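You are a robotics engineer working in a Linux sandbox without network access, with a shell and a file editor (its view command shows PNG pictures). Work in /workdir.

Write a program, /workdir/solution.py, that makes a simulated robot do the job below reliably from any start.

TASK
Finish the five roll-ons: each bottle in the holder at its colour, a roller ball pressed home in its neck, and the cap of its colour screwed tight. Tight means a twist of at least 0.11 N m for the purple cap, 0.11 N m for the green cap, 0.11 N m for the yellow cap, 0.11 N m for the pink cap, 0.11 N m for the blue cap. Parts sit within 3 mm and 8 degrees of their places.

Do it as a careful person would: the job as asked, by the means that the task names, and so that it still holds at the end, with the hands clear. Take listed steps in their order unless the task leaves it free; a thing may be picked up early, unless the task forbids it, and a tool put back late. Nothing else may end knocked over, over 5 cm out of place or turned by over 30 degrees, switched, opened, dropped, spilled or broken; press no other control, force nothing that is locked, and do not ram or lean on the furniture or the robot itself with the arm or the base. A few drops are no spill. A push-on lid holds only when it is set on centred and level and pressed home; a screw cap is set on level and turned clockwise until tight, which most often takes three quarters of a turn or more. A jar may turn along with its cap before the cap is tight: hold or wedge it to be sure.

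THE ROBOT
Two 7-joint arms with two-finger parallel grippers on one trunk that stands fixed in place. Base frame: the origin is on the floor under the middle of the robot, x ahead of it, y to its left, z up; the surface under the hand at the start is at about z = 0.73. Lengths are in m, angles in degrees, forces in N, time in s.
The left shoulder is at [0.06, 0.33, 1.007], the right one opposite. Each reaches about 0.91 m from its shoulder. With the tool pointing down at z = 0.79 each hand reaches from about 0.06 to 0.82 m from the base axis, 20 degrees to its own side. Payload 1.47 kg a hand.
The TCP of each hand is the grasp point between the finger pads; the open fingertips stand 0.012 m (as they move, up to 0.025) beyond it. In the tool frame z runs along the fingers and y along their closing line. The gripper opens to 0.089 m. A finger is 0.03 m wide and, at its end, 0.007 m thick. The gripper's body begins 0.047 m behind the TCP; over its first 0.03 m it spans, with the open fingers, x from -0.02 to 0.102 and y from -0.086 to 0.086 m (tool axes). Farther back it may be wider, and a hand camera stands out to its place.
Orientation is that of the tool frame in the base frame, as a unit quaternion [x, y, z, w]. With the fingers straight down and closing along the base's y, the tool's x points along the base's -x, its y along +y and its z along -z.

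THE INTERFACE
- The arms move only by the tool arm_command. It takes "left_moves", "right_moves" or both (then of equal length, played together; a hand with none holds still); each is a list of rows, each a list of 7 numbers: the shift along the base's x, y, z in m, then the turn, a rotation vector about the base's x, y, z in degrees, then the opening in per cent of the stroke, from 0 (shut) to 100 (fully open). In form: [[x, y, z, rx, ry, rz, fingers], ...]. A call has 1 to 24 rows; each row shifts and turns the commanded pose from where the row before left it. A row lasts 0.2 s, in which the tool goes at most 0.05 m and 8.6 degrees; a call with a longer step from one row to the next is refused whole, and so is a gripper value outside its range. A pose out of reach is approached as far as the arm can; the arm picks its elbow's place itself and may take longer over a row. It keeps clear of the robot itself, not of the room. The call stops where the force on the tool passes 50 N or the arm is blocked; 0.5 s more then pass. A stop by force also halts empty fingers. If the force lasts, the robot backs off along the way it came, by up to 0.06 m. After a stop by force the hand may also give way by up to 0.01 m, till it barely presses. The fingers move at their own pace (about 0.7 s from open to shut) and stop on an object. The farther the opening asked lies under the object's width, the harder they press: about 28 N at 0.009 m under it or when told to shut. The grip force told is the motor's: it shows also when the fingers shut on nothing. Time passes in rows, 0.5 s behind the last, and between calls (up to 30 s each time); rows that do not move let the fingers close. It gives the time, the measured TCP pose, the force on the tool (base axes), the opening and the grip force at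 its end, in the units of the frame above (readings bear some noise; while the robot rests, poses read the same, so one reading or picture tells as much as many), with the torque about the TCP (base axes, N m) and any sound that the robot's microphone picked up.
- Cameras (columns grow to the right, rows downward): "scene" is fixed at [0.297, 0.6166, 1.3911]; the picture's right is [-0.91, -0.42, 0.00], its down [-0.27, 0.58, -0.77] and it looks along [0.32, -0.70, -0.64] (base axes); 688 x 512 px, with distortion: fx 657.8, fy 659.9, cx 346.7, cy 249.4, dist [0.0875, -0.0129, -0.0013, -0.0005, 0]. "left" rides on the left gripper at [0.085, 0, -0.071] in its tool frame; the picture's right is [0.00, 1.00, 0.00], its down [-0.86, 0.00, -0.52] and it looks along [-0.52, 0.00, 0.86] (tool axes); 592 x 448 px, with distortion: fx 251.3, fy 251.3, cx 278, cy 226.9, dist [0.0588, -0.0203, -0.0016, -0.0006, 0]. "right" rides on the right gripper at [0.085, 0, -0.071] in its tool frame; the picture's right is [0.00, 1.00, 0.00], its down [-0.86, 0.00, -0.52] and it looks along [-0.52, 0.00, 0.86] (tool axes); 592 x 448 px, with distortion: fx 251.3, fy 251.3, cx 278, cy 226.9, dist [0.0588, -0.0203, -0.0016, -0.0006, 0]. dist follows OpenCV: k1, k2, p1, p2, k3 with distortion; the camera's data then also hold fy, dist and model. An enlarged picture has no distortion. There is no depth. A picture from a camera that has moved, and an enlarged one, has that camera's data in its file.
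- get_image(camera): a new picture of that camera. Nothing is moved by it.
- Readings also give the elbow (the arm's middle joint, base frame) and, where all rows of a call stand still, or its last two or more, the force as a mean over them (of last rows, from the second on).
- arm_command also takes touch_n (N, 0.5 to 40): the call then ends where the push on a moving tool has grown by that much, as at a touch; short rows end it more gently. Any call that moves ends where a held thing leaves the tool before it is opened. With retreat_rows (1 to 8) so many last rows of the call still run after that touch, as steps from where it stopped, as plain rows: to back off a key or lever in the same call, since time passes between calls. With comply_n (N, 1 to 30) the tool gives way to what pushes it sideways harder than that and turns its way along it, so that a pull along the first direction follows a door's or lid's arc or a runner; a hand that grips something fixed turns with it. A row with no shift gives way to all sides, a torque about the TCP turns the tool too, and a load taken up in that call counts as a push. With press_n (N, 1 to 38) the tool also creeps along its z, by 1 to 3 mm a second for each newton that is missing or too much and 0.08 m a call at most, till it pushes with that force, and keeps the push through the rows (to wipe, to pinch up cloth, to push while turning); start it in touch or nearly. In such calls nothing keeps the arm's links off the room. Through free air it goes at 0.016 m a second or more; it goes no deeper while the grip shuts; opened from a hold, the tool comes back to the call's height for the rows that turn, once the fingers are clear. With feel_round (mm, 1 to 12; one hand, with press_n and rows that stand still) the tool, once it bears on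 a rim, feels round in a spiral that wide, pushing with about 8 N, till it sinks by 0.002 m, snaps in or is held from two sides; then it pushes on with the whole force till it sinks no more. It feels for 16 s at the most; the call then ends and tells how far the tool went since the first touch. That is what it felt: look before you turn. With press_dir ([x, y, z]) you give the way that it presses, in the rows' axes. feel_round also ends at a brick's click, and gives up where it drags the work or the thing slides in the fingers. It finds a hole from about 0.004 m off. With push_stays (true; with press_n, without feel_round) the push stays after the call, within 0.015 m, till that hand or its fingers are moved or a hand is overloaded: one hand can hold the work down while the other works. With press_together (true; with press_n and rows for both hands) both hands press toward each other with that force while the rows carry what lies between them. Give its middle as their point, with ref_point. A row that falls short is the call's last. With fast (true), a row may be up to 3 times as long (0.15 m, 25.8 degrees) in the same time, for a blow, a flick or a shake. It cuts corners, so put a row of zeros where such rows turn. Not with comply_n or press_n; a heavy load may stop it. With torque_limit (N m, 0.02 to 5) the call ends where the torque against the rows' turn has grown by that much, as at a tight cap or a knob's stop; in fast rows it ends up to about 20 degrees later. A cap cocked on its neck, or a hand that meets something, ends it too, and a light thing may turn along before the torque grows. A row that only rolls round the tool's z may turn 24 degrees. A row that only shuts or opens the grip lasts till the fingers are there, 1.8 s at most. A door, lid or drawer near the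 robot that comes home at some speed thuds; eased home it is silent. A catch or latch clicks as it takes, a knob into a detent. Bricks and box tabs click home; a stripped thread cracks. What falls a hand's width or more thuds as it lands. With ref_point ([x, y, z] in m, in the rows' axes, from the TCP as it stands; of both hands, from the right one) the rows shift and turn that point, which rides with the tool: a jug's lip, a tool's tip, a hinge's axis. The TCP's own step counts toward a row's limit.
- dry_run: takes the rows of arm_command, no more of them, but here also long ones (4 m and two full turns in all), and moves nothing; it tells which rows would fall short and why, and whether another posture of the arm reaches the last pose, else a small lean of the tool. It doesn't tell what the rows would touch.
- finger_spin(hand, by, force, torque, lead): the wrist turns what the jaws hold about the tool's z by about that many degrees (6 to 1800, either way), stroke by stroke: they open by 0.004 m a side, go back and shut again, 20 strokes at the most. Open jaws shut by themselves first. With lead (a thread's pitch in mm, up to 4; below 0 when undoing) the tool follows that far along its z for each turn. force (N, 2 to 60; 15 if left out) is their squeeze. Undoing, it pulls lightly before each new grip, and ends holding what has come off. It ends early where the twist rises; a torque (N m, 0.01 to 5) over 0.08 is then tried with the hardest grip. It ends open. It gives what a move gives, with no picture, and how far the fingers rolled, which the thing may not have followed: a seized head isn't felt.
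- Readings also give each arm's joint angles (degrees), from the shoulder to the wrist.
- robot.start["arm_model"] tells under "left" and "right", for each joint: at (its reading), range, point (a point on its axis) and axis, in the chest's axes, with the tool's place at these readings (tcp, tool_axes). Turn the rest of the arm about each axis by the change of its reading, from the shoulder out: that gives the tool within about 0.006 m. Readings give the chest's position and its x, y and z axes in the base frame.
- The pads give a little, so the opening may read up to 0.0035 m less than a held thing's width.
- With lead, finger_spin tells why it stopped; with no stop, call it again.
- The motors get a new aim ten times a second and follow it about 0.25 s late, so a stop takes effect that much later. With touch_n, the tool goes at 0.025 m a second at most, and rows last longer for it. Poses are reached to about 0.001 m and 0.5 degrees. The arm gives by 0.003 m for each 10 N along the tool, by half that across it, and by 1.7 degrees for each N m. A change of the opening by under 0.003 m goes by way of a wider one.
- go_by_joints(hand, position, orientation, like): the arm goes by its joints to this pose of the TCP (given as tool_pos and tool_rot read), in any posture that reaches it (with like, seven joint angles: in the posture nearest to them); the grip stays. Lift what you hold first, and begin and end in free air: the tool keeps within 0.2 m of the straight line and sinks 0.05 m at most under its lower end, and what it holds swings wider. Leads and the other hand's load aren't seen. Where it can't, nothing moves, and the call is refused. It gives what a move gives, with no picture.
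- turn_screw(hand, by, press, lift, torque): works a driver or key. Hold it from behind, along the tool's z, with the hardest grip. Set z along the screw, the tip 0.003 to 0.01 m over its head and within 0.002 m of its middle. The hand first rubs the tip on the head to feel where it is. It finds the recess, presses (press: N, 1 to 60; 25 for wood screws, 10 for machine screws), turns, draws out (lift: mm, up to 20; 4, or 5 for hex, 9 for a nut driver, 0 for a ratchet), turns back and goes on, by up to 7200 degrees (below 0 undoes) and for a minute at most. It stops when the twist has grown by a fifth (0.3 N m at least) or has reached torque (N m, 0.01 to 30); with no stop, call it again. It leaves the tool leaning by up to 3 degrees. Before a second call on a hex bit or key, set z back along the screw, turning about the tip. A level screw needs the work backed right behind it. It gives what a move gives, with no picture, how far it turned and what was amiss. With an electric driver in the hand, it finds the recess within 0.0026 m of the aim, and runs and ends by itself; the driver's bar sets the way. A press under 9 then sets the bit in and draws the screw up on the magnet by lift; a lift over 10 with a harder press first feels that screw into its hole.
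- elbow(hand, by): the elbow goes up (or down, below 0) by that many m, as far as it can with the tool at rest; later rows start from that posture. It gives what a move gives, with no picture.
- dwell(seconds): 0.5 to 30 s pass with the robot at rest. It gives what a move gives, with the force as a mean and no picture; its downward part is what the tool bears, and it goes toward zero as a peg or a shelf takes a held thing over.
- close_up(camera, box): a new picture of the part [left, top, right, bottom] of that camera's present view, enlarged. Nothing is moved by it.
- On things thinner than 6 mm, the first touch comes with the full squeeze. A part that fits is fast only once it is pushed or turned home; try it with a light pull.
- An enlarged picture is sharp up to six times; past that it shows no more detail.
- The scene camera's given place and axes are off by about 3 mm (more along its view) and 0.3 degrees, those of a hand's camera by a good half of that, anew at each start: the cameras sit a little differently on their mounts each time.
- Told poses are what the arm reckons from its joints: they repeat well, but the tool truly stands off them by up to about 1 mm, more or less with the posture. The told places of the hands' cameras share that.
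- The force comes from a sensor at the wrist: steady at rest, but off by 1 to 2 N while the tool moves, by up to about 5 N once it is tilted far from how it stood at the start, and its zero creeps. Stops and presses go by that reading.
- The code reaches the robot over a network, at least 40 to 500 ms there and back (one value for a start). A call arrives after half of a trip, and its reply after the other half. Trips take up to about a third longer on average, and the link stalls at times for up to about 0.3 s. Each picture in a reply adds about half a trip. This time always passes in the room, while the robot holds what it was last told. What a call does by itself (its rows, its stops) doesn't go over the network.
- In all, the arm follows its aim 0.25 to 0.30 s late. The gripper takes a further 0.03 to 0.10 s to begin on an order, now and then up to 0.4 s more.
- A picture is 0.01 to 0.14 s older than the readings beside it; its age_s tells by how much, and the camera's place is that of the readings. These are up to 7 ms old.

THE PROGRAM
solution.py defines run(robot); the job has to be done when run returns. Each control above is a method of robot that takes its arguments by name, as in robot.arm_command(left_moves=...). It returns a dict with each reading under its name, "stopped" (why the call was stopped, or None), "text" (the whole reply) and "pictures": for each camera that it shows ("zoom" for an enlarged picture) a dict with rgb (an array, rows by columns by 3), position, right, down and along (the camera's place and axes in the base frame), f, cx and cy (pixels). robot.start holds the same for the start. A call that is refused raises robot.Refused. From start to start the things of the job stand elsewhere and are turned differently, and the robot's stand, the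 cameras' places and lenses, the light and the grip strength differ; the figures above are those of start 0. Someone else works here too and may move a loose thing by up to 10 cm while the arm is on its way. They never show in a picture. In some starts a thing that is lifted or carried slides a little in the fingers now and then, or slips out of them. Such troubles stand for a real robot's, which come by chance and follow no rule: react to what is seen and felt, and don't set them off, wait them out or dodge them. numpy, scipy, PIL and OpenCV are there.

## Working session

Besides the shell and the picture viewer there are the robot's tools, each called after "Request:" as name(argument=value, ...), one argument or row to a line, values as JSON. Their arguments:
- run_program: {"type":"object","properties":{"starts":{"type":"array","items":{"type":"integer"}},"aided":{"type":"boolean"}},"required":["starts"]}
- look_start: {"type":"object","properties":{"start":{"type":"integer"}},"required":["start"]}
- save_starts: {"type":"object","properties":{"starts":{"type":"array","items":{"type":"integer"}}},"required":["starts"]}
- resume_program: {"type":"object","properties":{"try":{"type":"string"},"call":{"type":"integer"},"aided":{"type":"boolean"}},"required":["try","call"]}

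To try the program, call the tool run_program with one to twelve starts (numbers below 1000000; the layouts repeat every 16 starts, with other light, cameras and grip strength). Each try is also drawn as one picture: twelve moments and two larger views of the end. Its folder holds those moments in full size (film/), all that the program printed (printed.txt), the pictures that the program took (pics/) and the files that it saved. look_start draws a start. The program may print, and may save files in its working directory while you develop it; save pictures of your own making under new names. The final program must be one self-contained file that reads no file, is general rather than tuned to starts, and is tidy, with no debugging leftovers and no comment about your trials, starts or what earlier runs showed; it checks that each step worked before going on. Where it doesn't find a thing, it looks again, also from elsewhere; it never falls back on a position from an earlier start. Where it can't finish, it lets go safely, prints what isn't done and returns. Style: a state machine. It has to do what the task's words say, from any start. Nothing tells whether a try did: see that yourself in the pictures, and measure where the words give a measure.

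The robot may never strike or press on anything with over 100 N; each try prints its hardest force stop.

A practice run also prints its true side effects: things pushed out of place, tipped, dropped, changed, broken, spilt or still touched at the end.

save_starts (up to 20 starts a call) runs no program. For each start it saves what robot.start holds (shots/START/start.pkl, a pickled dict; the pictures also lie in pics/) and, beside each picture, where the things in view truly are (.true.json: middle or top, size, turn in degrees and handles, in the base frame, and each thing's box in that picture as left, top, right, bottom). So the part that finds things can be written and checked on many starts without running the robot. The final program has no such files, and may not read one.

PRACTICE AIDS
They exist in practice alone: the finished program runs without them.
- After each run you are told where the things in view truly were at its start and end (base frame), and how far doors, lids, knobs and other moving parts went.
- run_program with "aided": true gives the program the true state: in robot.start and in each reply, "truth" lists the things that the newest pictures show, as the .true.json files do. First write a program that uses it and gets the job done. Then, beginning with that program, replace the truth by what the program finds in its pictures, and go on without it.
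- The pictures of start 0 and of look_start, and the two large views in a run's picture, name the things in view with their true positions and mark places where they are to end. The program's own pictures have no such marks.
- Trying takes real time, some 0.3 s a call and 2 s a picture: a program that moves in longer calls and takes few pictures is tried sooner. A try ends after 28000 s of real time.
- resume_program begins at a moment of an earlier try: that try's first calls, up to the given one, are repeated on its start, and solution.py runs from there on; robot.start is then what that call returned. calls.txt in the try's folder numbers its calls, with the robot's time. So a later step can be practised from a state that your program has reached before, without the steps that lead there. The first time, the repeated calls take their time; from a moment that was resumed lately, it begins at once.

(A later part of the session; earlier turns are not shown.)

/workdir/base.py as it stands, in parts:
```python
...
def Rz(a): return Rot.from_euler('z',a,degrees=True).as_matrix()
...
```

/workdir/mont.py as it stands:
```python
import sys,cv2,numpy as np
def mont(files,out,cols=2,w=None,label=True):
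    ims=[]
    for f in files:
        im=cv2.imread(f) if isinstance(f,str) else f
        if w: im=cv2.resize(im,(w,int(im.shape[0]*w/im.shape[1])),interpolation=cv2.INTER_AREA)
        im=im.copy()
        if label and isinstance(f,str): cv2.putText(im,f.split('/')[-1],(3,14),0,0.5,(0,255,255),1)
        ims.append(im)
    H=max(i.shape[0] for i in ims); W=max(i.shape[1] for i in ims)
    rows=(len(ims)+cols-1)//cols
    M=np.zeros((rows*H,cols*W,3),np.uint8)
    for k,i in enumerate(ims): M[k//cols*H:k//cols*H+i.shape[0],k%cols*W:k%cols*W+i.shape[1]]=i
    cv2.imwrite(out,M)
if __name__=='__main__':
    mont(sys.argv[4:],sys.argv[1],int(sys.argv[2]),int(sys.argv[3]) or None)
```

```bash
cd /workdir; ls runs; cat runs/004*/printed.txt | grep -v "^move right \[ 0.36  -0.1    0.765" | cut -c1-260
```

```text
002_start10
003_start0
004_start0
move left [0.25 0.45 1.  ] err [-0.4 -0.3  0.1] 0.28 None [4.8, -59.5, -24.8, 150.9, -21.1, 86.5, -126.8] F [0.4, -0.2, 0.1] w 0.0888 t 2.7
move right [ 0.36 -0.1   0.8 ] err [-0.8 -0.4 -0.1] 0.26 None [95.4, 2.0, -57.5, 147.6, 3.1, 31.6, -144.6] F [0.1, 0.0, 0.1] w 0.0888 t 4.7
move right [ 0.3605 -0.0998  0.7651] err [0.  0.  0.2] 0.16 None [93.3, 12.7, -52.6, 147.3, 22.8, 26.7, -159.2] F [0.2, 0.4, -0.6] w 0.0888 t 6.7
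move right [ 0.36  -0.1    0.735] err [0.5 0.6 7.2] 0.0 stopped in row 14 (right hand): the force on the tool changed by as much as was asked; the commanded pose now lies on the row's line, as far along as the tool got [86.8, 17.7, -44.5, 146.4, 31.3, 24.1, -1
TIP 100 0.0888 [0.3606, -0.0994, 0.7424] [0.2, 0.0, 0.2]
move right [ 0.3591 -0.1001  0.7647] err [0.4 0.3 0.1] 0.0 None [91.8, 12.4, -51.2, 147.2, 22.2, 26.8, -158.8] F [0.3, 0.3, -0.4] w 0.0708 t 14.6
move right [ 0.36  -0.1    0.735] err [-0.3 -0.4 13.6] 0.23 stopped in row 10 (right hand): the force on the tool changed by as much as was asked; the commanded pose now lies on the row's line, as far along as the tool got [87.4, 15.9, -45.7, 146.8, 28.3, 24.7
TIP 80 0.0708 [0.3595, -0.1003, 0.7486] [0.4, 0.2, 0.4]
move right [ 0.3604 -0.0995  0.7648] err [-0.1  0.   0. ] 0.0 None [91.4, 12.4, -50.7, 147.1, 20.9, 26.8, -157.5] F [0.4, 0.3, -0.5] w 0.0528 t 22.2
move right [ 0.36  -0.1    0.735] err [ 0.8  0.  17.4] 0.28 stopped in row 8 (right hand): the force on the tool changed by as much as was asked; the commanded pose now lies on the row's line, as far along as the tool got [87.5, 14.9, -46.1, 147.1, 26.2, 24.6,
TIP 60 0.0532 [0.3606, -0.0998, 0.7524] [0.4, -0.1, 0.4]
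move right [ 0.3601 -0.1     0.7656] err [ 0.   0.  -0.1] 0.0 None [90.3, 11.7, -49.9, 147.6, 20.6, 26.1, -157.5] F [0.2, 0.1, -0.4] w 0.04 t 28.9
move right [ 0.36  -0.1    0.735] err [ 0.9 -0.1 18.9] 0.16 stopped in row 8 (right hand): the force on the tool changed by as much as was asked; the commanded pose now lies on the row's line, as far along as the tool got [87.2, 14.3, -46.1, 147.2, 25.0, 24.7,
TIP 45 0.04 [0.3607, -0.1, 0.754] [0.0, 0.2, 0.6]
move right [ 0.3598 -0.0999  0.765 ] err [0. 0. 0.] 0.0 None [89.7, 11.5, -49.2, 147.7, 20.1, 25.9, -157.1] F [0.2, 0.1, -0.1] w 0.03 t 36.2
move right [ 0.36  -0.1    0.735] err [-0.1  0.1 19.8] 0.16 stopped in row 7 (right hand): the force on the tool changed by as much as was asked; the commanded pose now lies on the row's line, as far along as the tool got [87.1, 13.8, -45.9, 147.4, 24.1, 24.7,
TIP 34 0.03 [0.3598, -0.0999, 0.7549] [0.4, 0.1, 0.4]
move right [ 0.3598 -0.1     0.7656] err [0. 0. 0.] 0.0 None [89.2, 11.2, -48.8, 147.8, 19.4, 25.9, -156.6] F [0.2, 0.0, 0.1] w 0.0248 t 43.3
move right [ 0.36  -0.1    0.735] err [-0.2  0.1 20.3] 0.11 stopped in row 8 (right hand): the force on the tool changed by as much as was asked; the commanded pose now lies on the row's line, as far along as the tool got [86.5, 13.6, -45.4, 147.4, 23.6, 24.6,
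TIP 28 0.0248 [0.3597, -0.0999, 0.7553] [0.2, -0.1, 0.0]
move right [ 0.3603 -0.0998  0.7647] err [0. 0. 0.] 0.11 None [88.4, 11.4, -48.0, 147.6, 19.1, 25.8, -156.2] F [0.4, -0.1, -0.7] w 0.0148 t 49.9
move right [ 0.36  -0.1    0.735] err [ 0.1  0.4 20.1] 0.28 stopped in row 7 (right hand): the force on the tool changed by as much as was asked; the commanded pose now lies on the row's line, as far along as the tool got [86.0, 13.6, -44.9, 147.3, 22.8, 24.6,
TIP 17 0.0148 [0.3601, -0.0996, 0.7551] [0.3, 0.5, 0.5]
move right [ 0.3602 -0.1003  0.7657] err [-0.1  0.1  0. ] 0.11 None [87.4, 10.8, -47.3, 147.8, 19.1, 25.8, -156.6] F [0.4, 0.1, 0.1] w 0.008 t 56.2
move right [ 0.36  -0.1    0.735] err [-0.3  0.2 20.1] 0.26 stopped in row 8 (right hand): the force on the tool changed by as much as was asked; the commanded pose now lies on the row's line, as far along as the tool got [84.9, 13.3, -44.0, 147.5, 23.3, 24.4,
TIP 8 0.008 [0.3596, -0.1, 0.7551] [0.6, 0.2, 0.6]
move right [ 0.3594 -0.0998  0.7652] err [0.1 0.  0. ] 0.0 None [86.8, 10.9, -46.6, 147.8, 18.9, 25.7, -156.3] F [0.5, 0.1, -0.3] w 0.0 t 63.4
move right [ 0.36  -0.1    0.735] err [-0.4  0.6 19.1] 0.36 stopped in row 8 (right hand): the force on the tool changed by as much as was asked; the commanded pose now lies on the row's line, as far along as the tool got [84.3, 13.3, -43.3, 147.5, 23.1, 24.3,
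TIP 0 0.0 [0.3595, -0.0996, 0.7541] [0.4, -0.1, 0.2]
move right [ 0.4  -0.1   0.95] err [-0.5  0.   0.1] 0.41 None [87.0, -16.5, -49.5, 130.8, -14.4, 60.5, -134.1] F [0.2, 0.0, -0.2] w 0.0 t 69.8
move right [ 0.3995 -0.1     0.9501] err [0.2 0.4 0. ] 0.48 None [73.9, -13.0, -37.8, 130.7, -8.9, 59.9, -48.3] F [0.0, 0.2, -0.2] w 0.0 t 73.0
move right [0.47 0.14 0.98] err [-0.2 -0.4 -0.3] 0.19 None [73.2, 27.1, -44.8, 94.7, 62.5, 69.8, 77.1] F [0.0, 0.0, -0.5] w 0.0888 t 77.8
move right [0.4698 0.1396 0.9797] err [-0.5  0.8  0.1] 0.28 None [73.2, 27.2, -44.7, 94.7, 62.6, 69.8, 76.9] F [0.0, 0.0, -0.6] w 0.0888 t 78.8
move right [0.4693 0.1404 0.9798] err [0. 0. 0.] 0.0 None [73.2, 27.2, -44.7, 94.7, 62.6, 69.8, 76.9] F [0.0, -0.2, -0.3] w 0.0888 t 80.2
move right [0.4693 0.1404 0.9798] err [0. 0. 0.] 0.0 None [73.2, 27.2, -44.7, 94.7, 62.6, 69.8, 76.9] F [0.3, 0.0, -0.6] w 0.0888 t 81.2
move right [0.4693 0.1404 0.9798] err [ 0.  -0.1  0. ] 0.16 None [73.2, 27.2, -44.7, 94.7, 62.6, 69.8, 76.9] F [0.2, 0.0, -0.7] w 0.0404 t 83.5
move right [0.4693 0.1403 0.9798] err [0. 0. 0.] 0.0 None [73.2, 27.2, -44.7, 94.7, 62.6, 69.8, 76.9] F [0.4, -0.2, -0.5] w 0.0404 t 84.5
move right [0.4693 0.1403 0.9798] err [0. 0. 0.] 0.0 None [73.2, 27.2, -44.7, 94.7, 62.6, 69.8, 76.9] F [0.1, 0.4, -0.6] w 0.0172 t 86.5
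move right [0.4693 0.1403 0.9798] err [0. 0. 0.] 0.0 None [73.2, 27.2, -44.7, 94.7, 62.6, 69.8, 76.9] F [0.3, 0.0, -0.8] w 0.0172 t 87.5
move right [0.4693 0.1403 0.9798] err [0. 0. 0.] 0.0 None [73.2, 27.2, -44.7, 94.7, 62.6, 69.8, 76.9] F [0.2, -0.1, -0.7] w 0.0 t 89.5
move right [0.4693 0.1403 0.9798] err [0. 0. 0.] 0.0 None [73.2, 27.2, -44.7, 94.7, 62.6, 69.8, 76.9] F [0.2, 0.0, -0.6] w 0.0 t 90.5
move right [0.47 0.14 0.98] err [ 0.9 -0.3  0.7] 0.35 None [77.0, 29.8, -50.9, 93.8, 65.8, 73.0, 166.6] F [-0.1, 0.0, -0.9] w 0.0888 t 94.3
move right [0.4709 0.1397 0.9807] err [-0.2  0.  -0.2] 0.16 None [77.0, 29.8, -50.9, 93.8, 65.7, 73.0, 166.5] F [0.0, 0.3, -0.6] w 0.0888 t 95.3
move right [0.4707 0.1397 0.9805] err [0. 0. 0.] 0.0 None [77.0, 29.8, -50.9, 93.8, 65.7, 73.0, 166.5] F [0.1, -0.3, -0.8] w 0.0888 t 96.8
move right [0.4707 0.1397 0.9805] err [-0.1  0.1  0.1] 0.0 None [77.0, 29.8, -50.9, 93.8, 65.7, 73.0, 166.5] F [0.1, -0.1, -0.8] w 0.0888 t 97.8
move right [0.4706 0.1398 0.9806] err [-0.4  1.1 -0.3] 0.0 None [77.1, 29.8, -50.8, 93.7, 65.8, 73.0, 166.6] F [-0.1, -0.3, -0.8] w 0.04 t 99.6
move right [0.4702 0.1409 0.9803] err [ 0.1 -0.1  0.1] 0.0 None [77.0, 29.8, -50.9, 93.7, 65.8, 73.0, 166.6] F [0.1, -0.2, -0.6] w 0.04 t 100.6
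move right [0.4703 0.1408 0.9804] err [ 0.2 -0.9  0.1] 0.0 None [77.0, 29.8, -50.9, 93.8, 65.7, 73.0, 166.5] F [-0.3, -0.1, -0.8] w 0.018 t 102.2
move right [0.4705 0.1399 0.9805] err [0.  0.1 0. ] 0.0 None [77.0, 29.8, -50.9, 93.8, 65.7, 73.0, 166.5] F [-0.5, -0.2, -0.9] w 0.018 t 103.2
move right [0.4705 0.14   0.9805] err [ 0.  -0.1  0. ] 0.0 None [77.0, 29.8, -50.9, 93.8, 65.7, 73.0, 166.5] F [-0.1, -0.5, -0.7] w 0.0 t 104.9
move right [0.4705 0.1399 0.9805] err [0. 0. 0.] 0.0 None [77.0, 29.8, -50.9, 93.8, 65.7, 73.0, 166.5] F [-0.3, -0.3, -0.9] w 0.0 t 105.9
```

```bash
cd /workdir; cat > tmp/hand.py <<'EOF'
import pickle,numpy as np,cv2,sys
sys.path.insert(0,'.')
from mont import mont
L=pickle.load(open('runs/004_start0/log.pkl','rb'))
def proj(pic,P):
    d=np.array(P)-pic['position']; z=d@pic['along']
    return pic['cx']+pic['f']*(d@pic['right'])/z, pic['cy']+pic['f']*(d@pic['down'])/z
out={}
for tag,p,R,w,pic in L:
    im=np.ascontiguousarray(pic['rgb'][:,:,::-1])
    if tag.startswith('own'): out[tag]=im; continue
    # rectify to the tool plane
    ax=1 if tag.startswith(('wide0','f0')) else 0
    if tag.startswith('wide'): s=2000; a=np.arange(-0.17,0.17,1/s); z=np.arange(-0.33,0.05,1/s); g=0.02
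    else: s=3200; a=np.arange(-0.1,0.115,1/s); z=np.arange(-0.12,0.04,1/s); g=0.01
    A,Z=np.meshgrid(a,z); P=p+A[...,None]*R[:,ax]+Z[...,None]*R[:,2]
    u,v=proj(pic,P); o=cv2.remap(im,u.astype('f4'),v.astype('f4'),cv2.INTER_CUBIC)
    o=(255*(o/255.)**0.6).astype('u1')
    for t in np.arange(-0.4,0.2,g):
        i=int(round((t-a[0])*s)); j=int(round((t-z[0])*s))
        c=(0,0,255) if abs(t)<1e-6 else (0,200,200)
        if 0<=i<len(a): o[::4,i]=c; cv2.putText(o,f'{t*100:.0f}',(i-6,10),0,0.35,(0,0,255),1)
        if 0<=j<len(z): o[j,::4]=c; cv2.putText(o,f'{t*100:.0f}',(0,j+3),0,0.35,(0,0,255),1)
    out[tag]=o
mont([out['wide0'],out['wide90']],'tmp/a.png')
mont([out[k] for k in ['f0_100','f0_45','f0_20','f90_20']],'tmp/b.png')
mont([out[k] for k in ['own100','own45','own20','own0']],'tmp/c.png')
EOF
python3 tmp/hand.py
```

```text
(no output)
```

View /workdir/tmp/a.png

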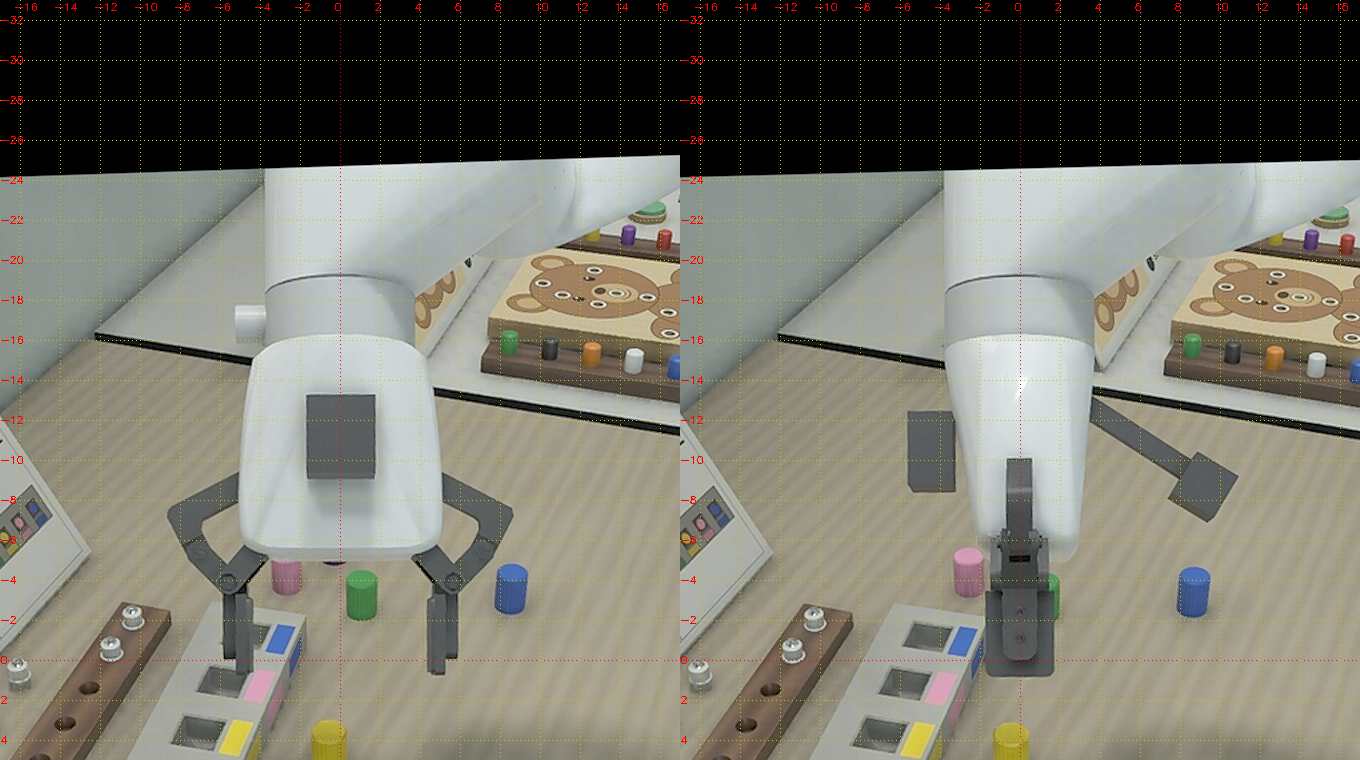

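View /workdir/tmp/b.png

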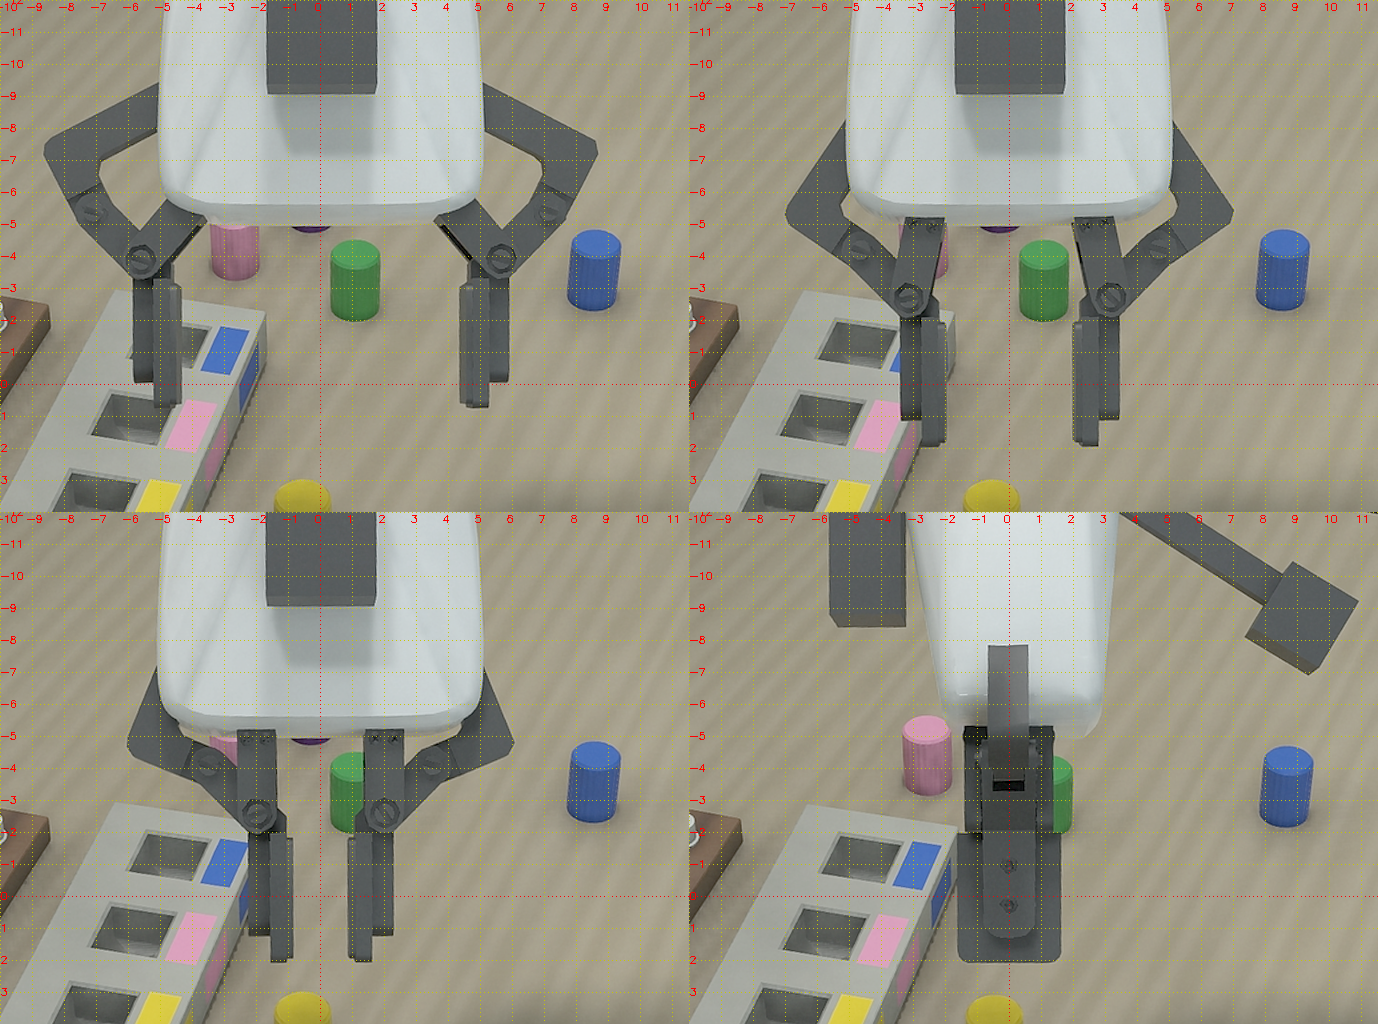

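View /workdir/tmp/c.png

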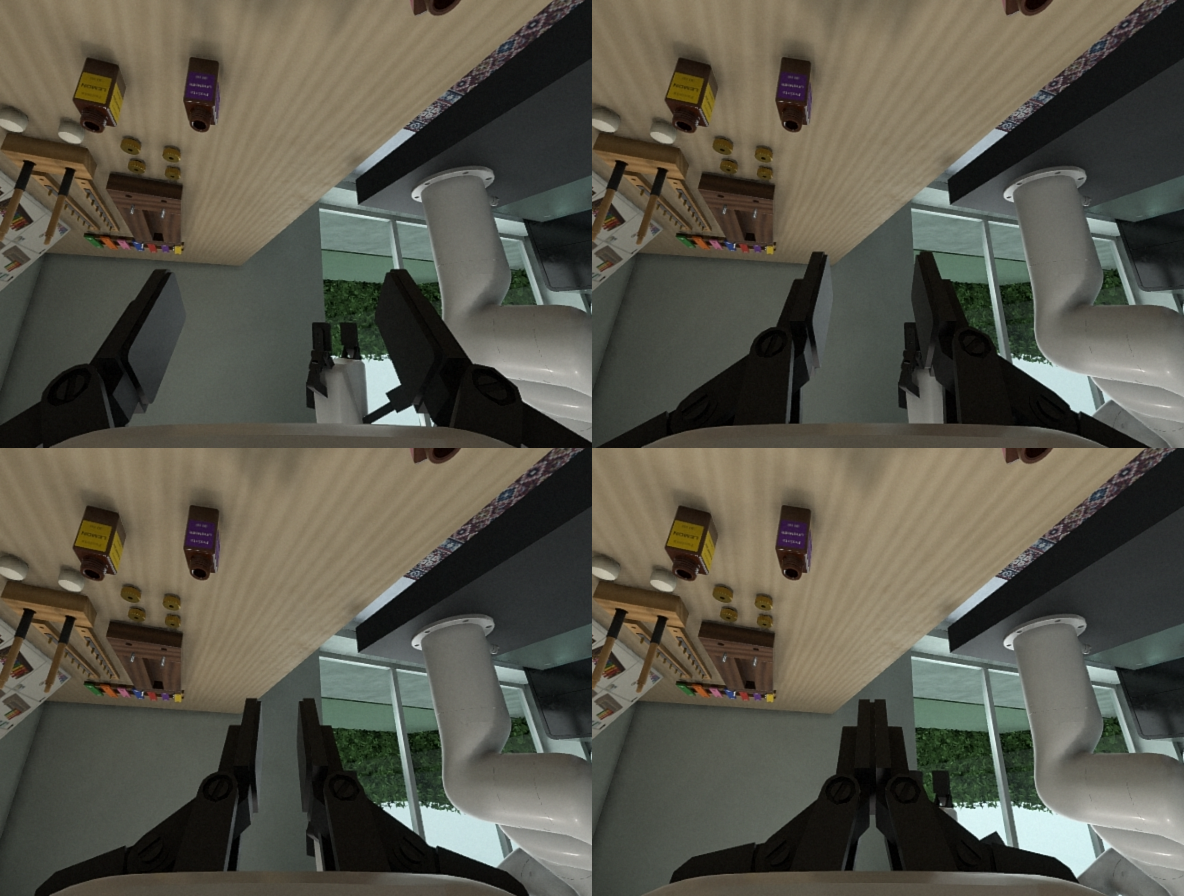

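```bash
cd /workdir; cat > tmp/meas.py <<'EOF'
import pickle,numpy as np,cv2,sys,json
sys.path.insert(0,'.')
from mont import mont
from base import *
def load(f):
    p={k:(np.array(v) if isinstance(v,list) else v) for k,v in json.load(open(f+'.json')).items()}; p['bgr']=cv2.imread(f+'.png'); return p
def proj(pic,P):
    d=np.array(P)-pic['position']; z=d@pic['along']
    x,y=(d@pic['right'])/z,(d@pic['down'])/z
    if 'dist' in pic:
        k1,k2,p1,p2,_=pic['dist']; r=x*x+y*y; k=1+k1*r+k2*r*r
        x,y=x*k+2*p1*x*y+p2*(r+2*x*x),y*k+p1*(r+2*y*y)+2*p2*x*y
    return pic['cx']+pic['f']*x, pic['cy']+pic.get('fy',pic['f'])*y
def rect(pic,o,ea,eb,ra,rb,s,g):
    a=np.arange(*ra,1/s); z=np.arange(*rb,1/s)
    A,Z=np.meshgrid(a,z); P=np.array(o)+A[...,None]*ea+Z[...,None]*eb
    u,v=proj(pic,P); im=cv2.remap(pic['bgr'],u.astype('f4'),v.astype('f4'),cv2.INTER_CUBIC)
    im=(255*(im/255.)**0.6).astype('u1')
    for t in np.arange(-0.4,0.4,g):
        i=int(round((t-a[0])*s)); j=int(round((t-z[0])*s))
        c=(0,0,255) if abs(t)<1e-6 else (0,200,200)
        if 0<=i<len(a): im[::5,i]=c; cv2.putText(im,f'{t*1000:.0f}',(i-6,28),0,0.35,(0,0,255),1)
        if 0<=j<len(z): im[j,::5]=c; cv2.putText(im,f'{t*1000:.0f}',(0,j+3),0,0.35,(0,0,255),1)
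    return im
if __name__=='__main__':
    P='runs/003_start0/pics/'
    R=Rz(-84)
    a=rect(load(P+'007_zoom'),[0.626,0.008,0.762],R[:,0],R[:,1],(-0.06,0.075),(-0.05,0.05),5000,0.005)
    b=rect(load(P+'008_zoom'),[0.626,0.008,0.762],R[:,0],R[:,1],(0,0.135),(-0.05,0.05),5000,0.005)
    def side(f,o,yaw=None,s=8000,ra=(-0.025,0.025),rb=(-0.08,0.005),g=0.005):
        pic=load(P+f); d=np.array(o)-pic['position']; d[2]=0; d/=np.linalg.norm(d)
        e=np.array([-d[1],d[0],0]) if yaw is None else Rz(yaw)[:,1]
        return rect(pic,o,e,np.array([0,0,-1.]),ra,rb,s,g)
    c=side('019_zoom',np.array([0.512,0.257,0.73])-0.015*Rz(12)[:,0],12)
    d=side('020_zoom',np.array([0.611,0.298,0.73])-0.015*Rz(4)[:,0],4)
    e=side('020_zoom',np.array([0.611,0.298,0.73]),None)
    R=Rz(152-90+0)
    f=rect(load(P+'025_zoom'),[0.733,0.147,0.738],np.array([0,1.,0]),np.array([1.,0,0]),(-0.02,0.02),(-0.02,0.02),16000,0.002)
    mont([a,b],'tmp/a.png'); mont([c,d,e],'tmp/b.png',3); mont([f,side('014_zoom',[0.796,-0.026,0.73],None,16000,(-0.02,0.02),(-0.036,0.006),0.002)],'tmp/c.png')
EOF
python3 tmp/meas.py
```

```text
(no output)
```

View /workdir/tmp/a.png

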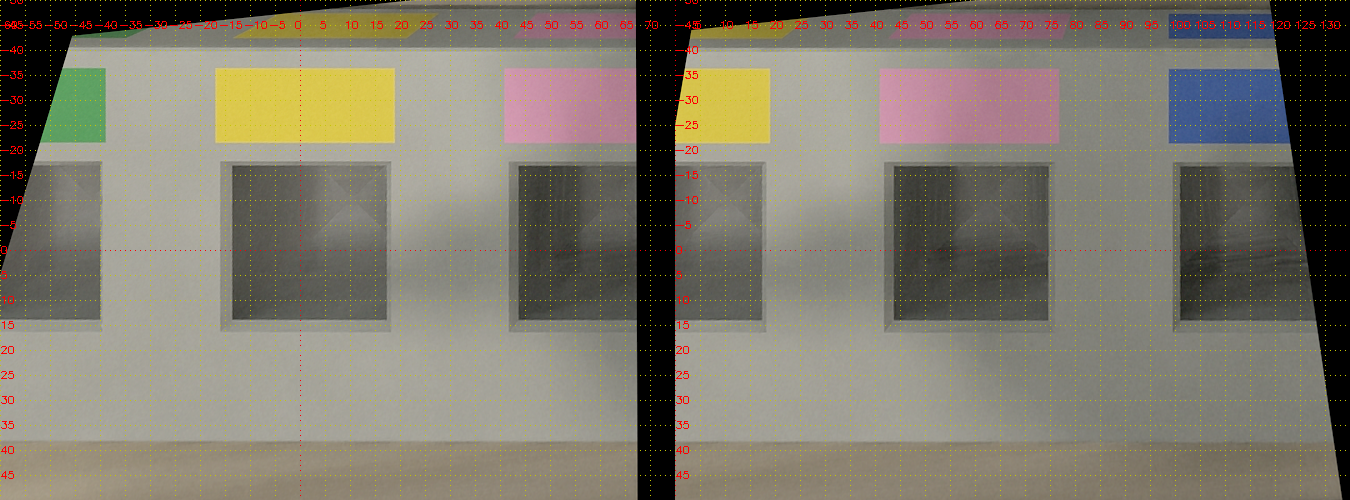

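View /workdir/tmp/b.png

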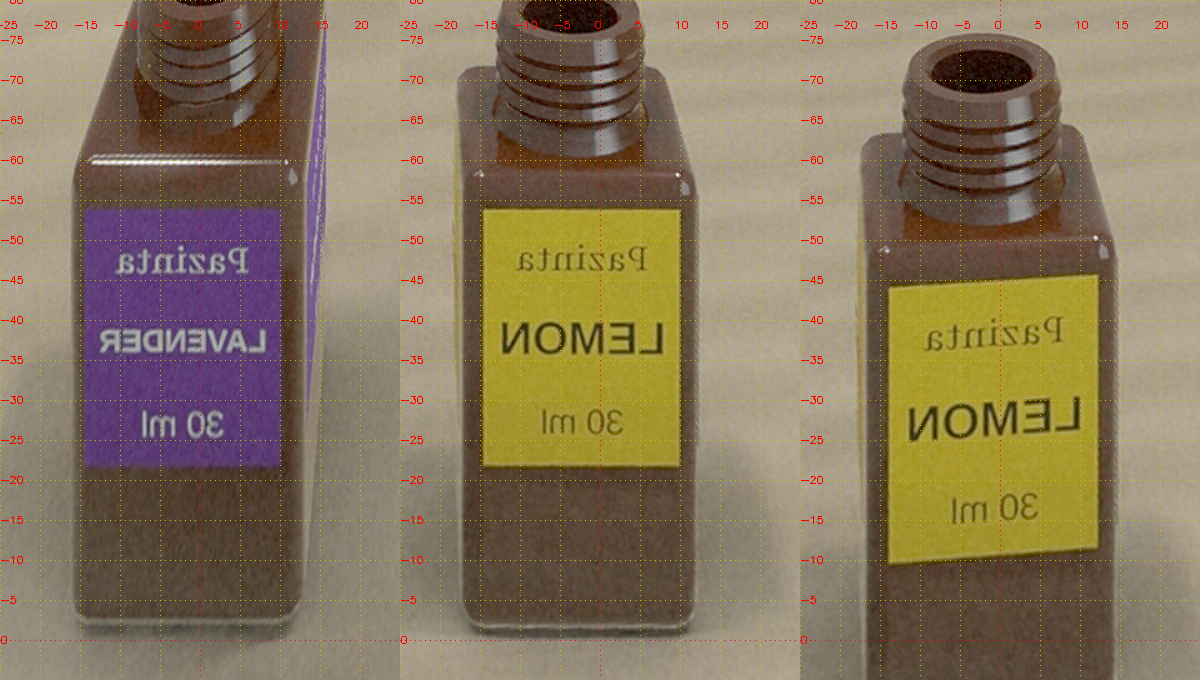

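View /workdir/tmp/c.png

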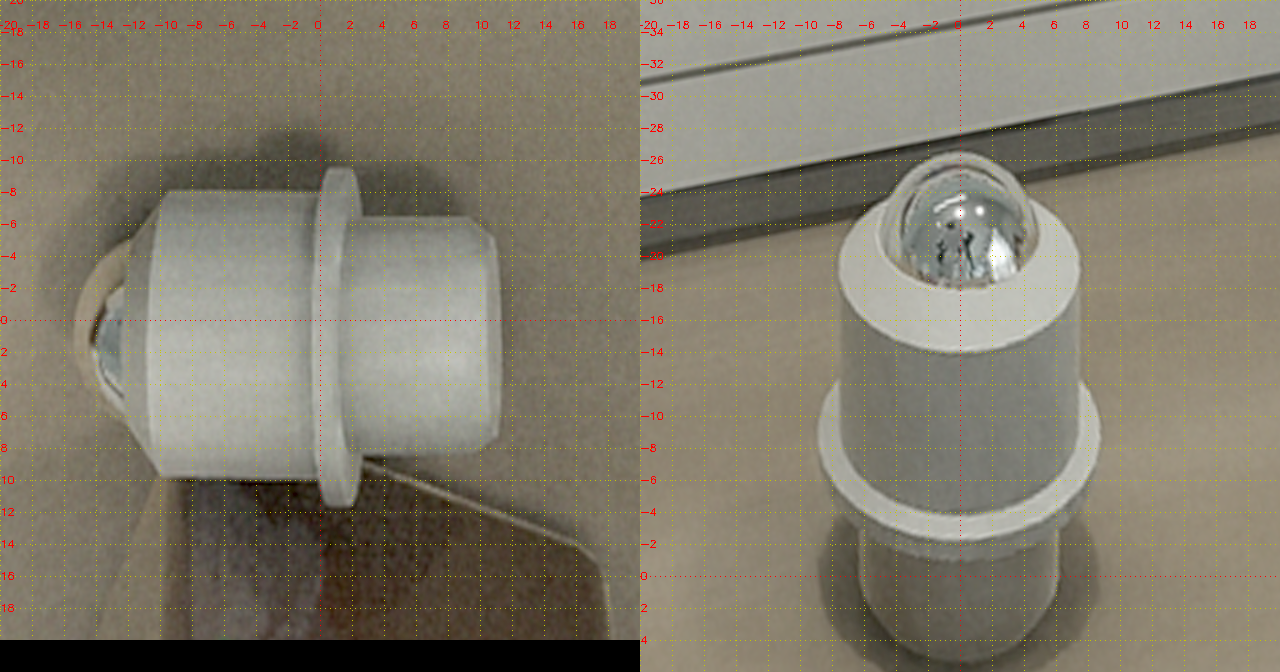

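```bash
cd /workdir; cat > base.py <<'EOF'
import numpy as np, cv2, pickle, time
from scipy.spatial.transform import Rotation as Rot
def Rz(a): return Rot.from_euler('z',a,degrees=True).as_matrix()
def Ry(a): return Rot.from_euler('y',a,degrees=True).as_matrix()
def Rx(a): return Rot.from_euler('x',a,degrees=True).as_matrix()
DOWN=np.diag([-1.,1,-1])
OUT=np.diag([1.,-1,-1])
Z=np.array([0,0,1.])
def proj(pic,P):
    d=np.array(P)-pic['position']; z=d@pic['along']
    return pic['cx']+pic['f']*(d@pic['right'])/z, pic['cy']+pic['f']*(d@pic['down'])/z
class B:
    def __init__(s,robot):
        s.r=robot; s.last=dict(robot.start); s.g={h:100*robot.start[h+'_grip_width']/0.0888 for h in ('left','right')}
        s.cmd={h:s.pose(h) for h in ('left','right')}; s.log=[]
    def upd(s,o):
        s.last.update({k:v for k,v in o.items()}); return o
    def pose(s,h):
        return np.array(s.last[h+'_tool_pos']),Rot.from_quat(s.last[h+'_tool_rot']).as_matrix()
    def move(s,h,p=None,R=None,g=None,step=0.045,n=1,**kw):
        p0,R0=s.cmd[h]
        p=p0 if p is None else np.array(p,float); R=R0 if R is None else R
        if g is not None: s.g[h]=g
        rv=np.degrees(Rot.from_matrix(R@R0.T).as_rotvec()); d=p-p0
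        n=int(max(n,np.ceil(np.linalg.norm(d)/step),np.ceil(np.linalg.norm(rv)/8.4)))
        rows=[[*(d/n),*(rv/n),min(100,s.g[h])]]*n
        while rows:
            o=s.upd(s.r.arm_command(**{h+'_moves':[list(map(float,r)) for r in rows[:24]]},**kw)); rows=rows[24:]
            if o['stopped']: break
        q,Q=s.pose(h)
        s.cmd[h]=(q,Q) if o['stopped'] or 'press_n' in kw else (p,R)
        print('move',h,np.round(p,4),'err',np.round((q-p)*1000,1),round(np.degrees(Rot.from_matrix(Q@R.T).magnitude()),2),(o['stopped'] or '')[:60],s.last[h+'_joint angles'],'F',s.last[h+'_force'],'w',s.last[h+'_grip_width'],s.last[h+'_grip_force'],'t',o['t'],s.extra(o))
        return o
    def extra(s,o):
        return [l for l in o['text'].split('\n') if not l.startswith(('t:','left_','right_','chest','left joints','right joints','stopped'))]
    def zoom(s,cam,P,half,tag=''):
        if cam=='scene': pic=s.r.start['pictures']['scene']
        else:
            p,R=s.pose(cam); pic=dict(position=p+R@[0.085,0,-0.071],right=R[:,1],down=R@[-0.856,0,-0.517],along=R@[-0.517,0,0.856],f=251.3,cx=278,cy=227)
        u,v=proj(pic,P)
        o=s.r.close_up(camera=cam,box=[int(max(0,u-half*1.32)),int(max(0,v-half)),int(u+half*1.32),int(v+half)])
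        s.log.append((tag,cam,dict(s.last),o['pictures']['zoom'],o.get('truth')))
        if 'truth' in o: print('  truth',tag,[(t['name'],t['centre'],t['yaw'],t['tilt']) for t in o['truth'] if np.linalg.norm(np.array(t['centre'])-P)<0.05 or 'holder' in t['name']])
        return o
EOF
cat base.py > solution.py; cat >> solution.py <<'EOF'
def run(robot):
    b=B(robot)
    try: go(b,robot)
    finally: pickle.dump(b.log,open('log.pkl','wb'))
def go(b,robot):
    H=np.array([0.6265,0.008,0.73]); pk=H+Rz(-84)@[0.058,0,0]
    h='left'
    b.move('right',[0.35,-0.4,1.0],Rz(-80)@DOWN)
    b.move(h,[0.381,0.098,0.9],Rz(137-270)@OUT,g=50)
    b.move(h,[0.381,0.098,0.73+0.038+0.025])
    b.move(h,g=0)
    b.move(h,[0.381,0.098,0.88])
    b.zoom(h,b.pose(h)[0]-0.03*Z,90,'heldbottle')
    b.move(h,pk+[0,0,0.038+0.025+0.045],Rz(-84+90)@OUT)
    b.zoom(h,pk+0.05*Z,90,'overpocket')
    b.move(h,pk+[0,0,0.038+0.025-0.002],step=0.005,touch_n=6)
    b.move(h,g=45)
    b.move(h,pk+0.17*Z)
    b.zoom(h,pk+0.06*Z,60,'placed')
    b.move(h,[0.35,0.4,1.0])
    h='right'
    R=Rz(10)@Ry(-20)@OUT
    ball=np.array([0.738,-0.108,0.737])
    def tcp(o,R,hh,tip=0.025): return o+hh*Z-tip*R[:,2]
    b.move(h,[0.6,-0.15,0.95],R,g=30)
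    b.move(h,tcp(ball,R,0.05))
    b.zoom(h,ball+0.013*Z,45,'ball')
    b.move(h,tcp(ball,R,0.0145))
    b.move(h,g=0)
    b.move(h,tcp(ball,R,0.12))
    b.zoom(h,b.pose(h)[0]+0.025*R[:,2],45,'heldball')
    top=pk+0.076*Z
    b.move(h,tcp(top,R,0.0145+0.008))
    b.zoom(h,top+0.01*Z,45,'overneck')
    b.move(h,tcp(top,R,0.0145-0.012),step=0.002,touch_n=4)
    b.upd(robot.dwell(seconds=0.5)); print(b.last['right_force'])
    b.zoom(h,top+0.01*Z,45,'touch')
    for k in range(9):
        b.move(h,b.cmd[h][0]-0.001*Z); o=b.upd(robot.dwell(seconds=0.5)); print('   ',b.pose(h)[0],b.last['right_force'],b.extra(o))
        if b.last['right_force'][2]>30: break
    b.zoom(h,top+0.01*Z,45,'pressed')
    b.move(h,b.cmd[h][0]+0.003*Z)
    b.move(h,g=30)
    b.move(h,b.cmd[h][0]+0.03*Z)
    b.zoom(h,top+0.01*Z,45,'released')
    b.move(h,b.cmd[h][0]+0.03*Z)
    cap=np.array([0.648,-0.217,0.73]); R=Rz(0)@OUT
    b.move(h,cap+0.12*Z,R,g=45)
    b.move(h,tcp(cap,R,0.015))
    b.move(h,g=0)
    b.move(h,cap+0.17*Z)
    b.zoom(h,b.pose(h)[0]-0.02*Z,70,'heldcap')
    b.move(h,tcp(top,R,0.015+0.022))
    b.zoom(h,top+0.02*Z,70,'capover')
    b.move(h,tcp(top,R,0.015-0.02),step=0.003,touch_n=4)
    b.zoom(h,top+0.0*Z,70,'capon')
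    o=b.upd(robot.finger_spin(hand=h,by=720,force=15,torque=0.15,lead=2.5)); print(o['text'])
    b.cmd[h]=b.pose(h); b.g[h]=45
    b.zoom(h,top+0.0*Z,70,'spun')
    b.move(h,b.cmd[h][0]+0.08*Z)
    b.zoom(h,top+0.0*Z,70,'end')
EOF
```

```text
(no output)
```

Request:
run_program(
  starts=[0],
  aided=true,
)

```text
start 0: the program ran to its end; ended at 100 s after 62 calls; force stops 0; side effects: none; picture: runs/005_start0/film.png
truly, at the start (base frame, m): bottle holder middle [0.626, 0.008, 0.746], turned -84.0 degrees; purple bottle middle [0.512, 0.257, 0.766], turned 12.0 degrees; green bottle middle [0.76, 0.149, 0.766], turned -21.0 degrees; yellow bottle middle [0.611, 0.298, 0.766], turned 4.0 degrees; pink bottle middle [0.381, 0.098, 0.766], turned 137.0 degrees; blue bottle middle [0.721, 0.22, 0.766], turned 87.0 degrees; roller ball middle [0.733, 0.147, 0.738], turned 152.0 degrees; purple cap middle [0.625, -0.272, 0.747], turned 103.0 degrees; roller ball middle [0.791, 0.031, 0.743], turned -69.0 degrees; green cap middle [0.576, -0.205, 0.747], turned 19.0 degrees; roller ball middle [0.796, -0.026, 0.743], turned -120.0 degrees; yellow cap middle [0.537, -0.022, 0.747], turned 162.0 degrees; roller ball middle [0.736, -0.067, 0.75], turned 93.0 degrees; pink cap middle [0.648, -0.217, 0.747], turned 123.0 degrees; roller ball middle [0.738, -0.108, 0.75], turned 93.0 degrees; blue cap middle [0.461, -0.255, 0.747], turned 59.0 degrees
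truly, at the end (base frame, m): bottle holder middle [0.626, 0.008, 0.746], turned -84.0 degrees; purple bottle middle [0.512, 0.257, 0.766], turned 12.0 degrees; green bottle middle [0.76, 0.149, 0.766], turned -21.0 degrees; yellow bottle middle [0.611, 0.298, 0.766], turned 4.0 degrees; pink bottle middle [0.632, -0.05, 0.778], turned -84.0 degrees; blue bottle middle [0.721, 0.22, 0.766], turned 87.0 degrees; roller ball middle [0.733, 0.147, 0.738], turned 152.0 degrees; purple cap middle [0.625, -0.272, 0.747], turned 103.0 degrees; roller ball middle [0.791, 0.031, 0.743], turned -69.0 degrees; green cap middle [0.576, -0.205, 0.747], turned 19.0 degrees; roller ball middle [0.796, -0.026, 0.743], turned -120.0 degrees; yellow cap middle [0.526, -0.015, 0.747], turned 152.0 degrees; roller ball middle [0.734, -0.067, 0.75], turned 93.0 degrees; pink cap middle [0.58, -0.133, 0.743], turned -30.0 degrees; roller ball middle [0.635, -0.049, 0.824], turned 99.0 degrees; blue cap middle [0.461, -0.255, 0.747], turned 59.0 degrees
0.4 0.6 0.7] 0.34  [30.7, 41.7, -23.9, 94.9, 21.5, 48.1, -2.5] F [-0.1, 0.2, -0.2] w 0.026 28.3 t 72.0 []
move right [ 0.648 -0.217  0.9  ] err [-0.8 -0.1  0.5] 0.43  [32.0, 30.7, -26.8, 89.7, 15.1, 63.5, 1.5] F [0.4, 0.2, -0.6] w 0.0252 27.5 t 73.4 []
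  truth heldcap [('bottle holder', [0.626, 0.008, 0.746], -84.0, 0), ('pink cap', [0.647, -0.216, 0.878], 138.0, 0)]
move right [ 0.6326 -0.0497  0.868 ] err [ 2.2 -4.1  5.8] 0.34  [42.4, 40.2, -23.7, 78.6, 16.5, 64.6, 16.8] F [-0.3, -6.2, 6.2] w 0.0252 28.6 t 75.4 []
  truth capover [('bottle holder', [0.626, 0.008, 0.746], -84.0, 0), ('pink bottle', [0.633, -0.047, 0.779], -84.0, 7), ('pink cap', [0.634, -0.052, 0.851], 138.0, 1), ('roller ball', [0.633, -0.039, 0.823], 94.0, 23)]
move right [ 0.6326 -0.0497  0.826 ] err [ 2.9 -3.3 48.8] 0.47 stopped in row 3 (right hand): the force on the tool changed [42.5, 40.1, -23.6, 78.5, 16.3, 64.5, 17.0] F [-0.6, -2.9, 2.6] w 0.0252 28.0 t 77.2 []
  truth capon [('bottle holder', [0.626, 0.008, 0.746], -84.0, 0), ('pink bottle', [0.633, -0.047, 0.779], -84.0, 6), ('pink cap', [0.635, -0.052, 0.852], 138.0, 1), ('roller ball', [0.633, -0.039, 0.823], 94.0, 22)]
t: 97.5
left_tool_pos: [0.351, 0.3996, 1.0004]
left_tool_rot: [0.999, 0.051, 0.0, -0.001]
left_force: [-0.2, -0.2, -0.3]
left_mean force: [-0.07, -0.13, -0.07]
left_wrist_torque: [0.04, -0.02, 0.0]
left_grip_width: 0.04
left_grip_force: 0.1
left_joint angles: [27.6, -42.8, -31.7, 141.9, -21.6, 77.3, 14.0]
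left_elbow: [-0.0749, 0.4312, 1.2521]
right_tool_pos: [0.6386, -0.0454, 0.8742]
right_tool_rot: [0.965, 0.262, 0.0, 0.004]
right_force: [0.1, -0.1, -0.2]
right_mean force: [0.01, 0.15, -0.15]
right_wrist_torque: [0.01, 0.02, 0.0]
right_grip_width: 0.0
right_grip_force: 22.9
right_joint angles: [34.2, 40.0, -11.3, 76.1, 7.6, 64.7, -8.1]
right_elbow: [0.2539, -0.21, 1.1979]
chest position: [0.0001, 0.0, 1.0072]
chest axes: [[1.0, 0.0, 0.0], [0.0, 1.0, 0.0], [0.0, 0.0, 1.0]]
fingers rolled: 150.0
strokes: 2
stopped: the grip shut on nothing
  truth spun [('bottle holder', [0.626, 0.008, 0.746], -84.0, 0), ('pink bottle', [0.632, -0.05, 0.778], -84.0, 0), ('roller ball', [0.635, -0.049, 0.824], 99.0, 14)]
move right [ 0.6386 -0.0454  0.9542] err [-0.6  0.2  1.1] 0.16  [33.5, 37.2, -11.2, 67.3, 6.5, 76.2, -7.4] F [0.0, 0.2, 0.2] w 0.04 0.1 t 99.3 []
  truth end [('bottle holder', [0.626, 0.008, 0.746], -84.0, 0), ('pink bottle', [0.632, -0.05, 0.778], -84.0, 0), ('roller ball', [0.635, -0.049, 0.824], 99.0, 14)]
```

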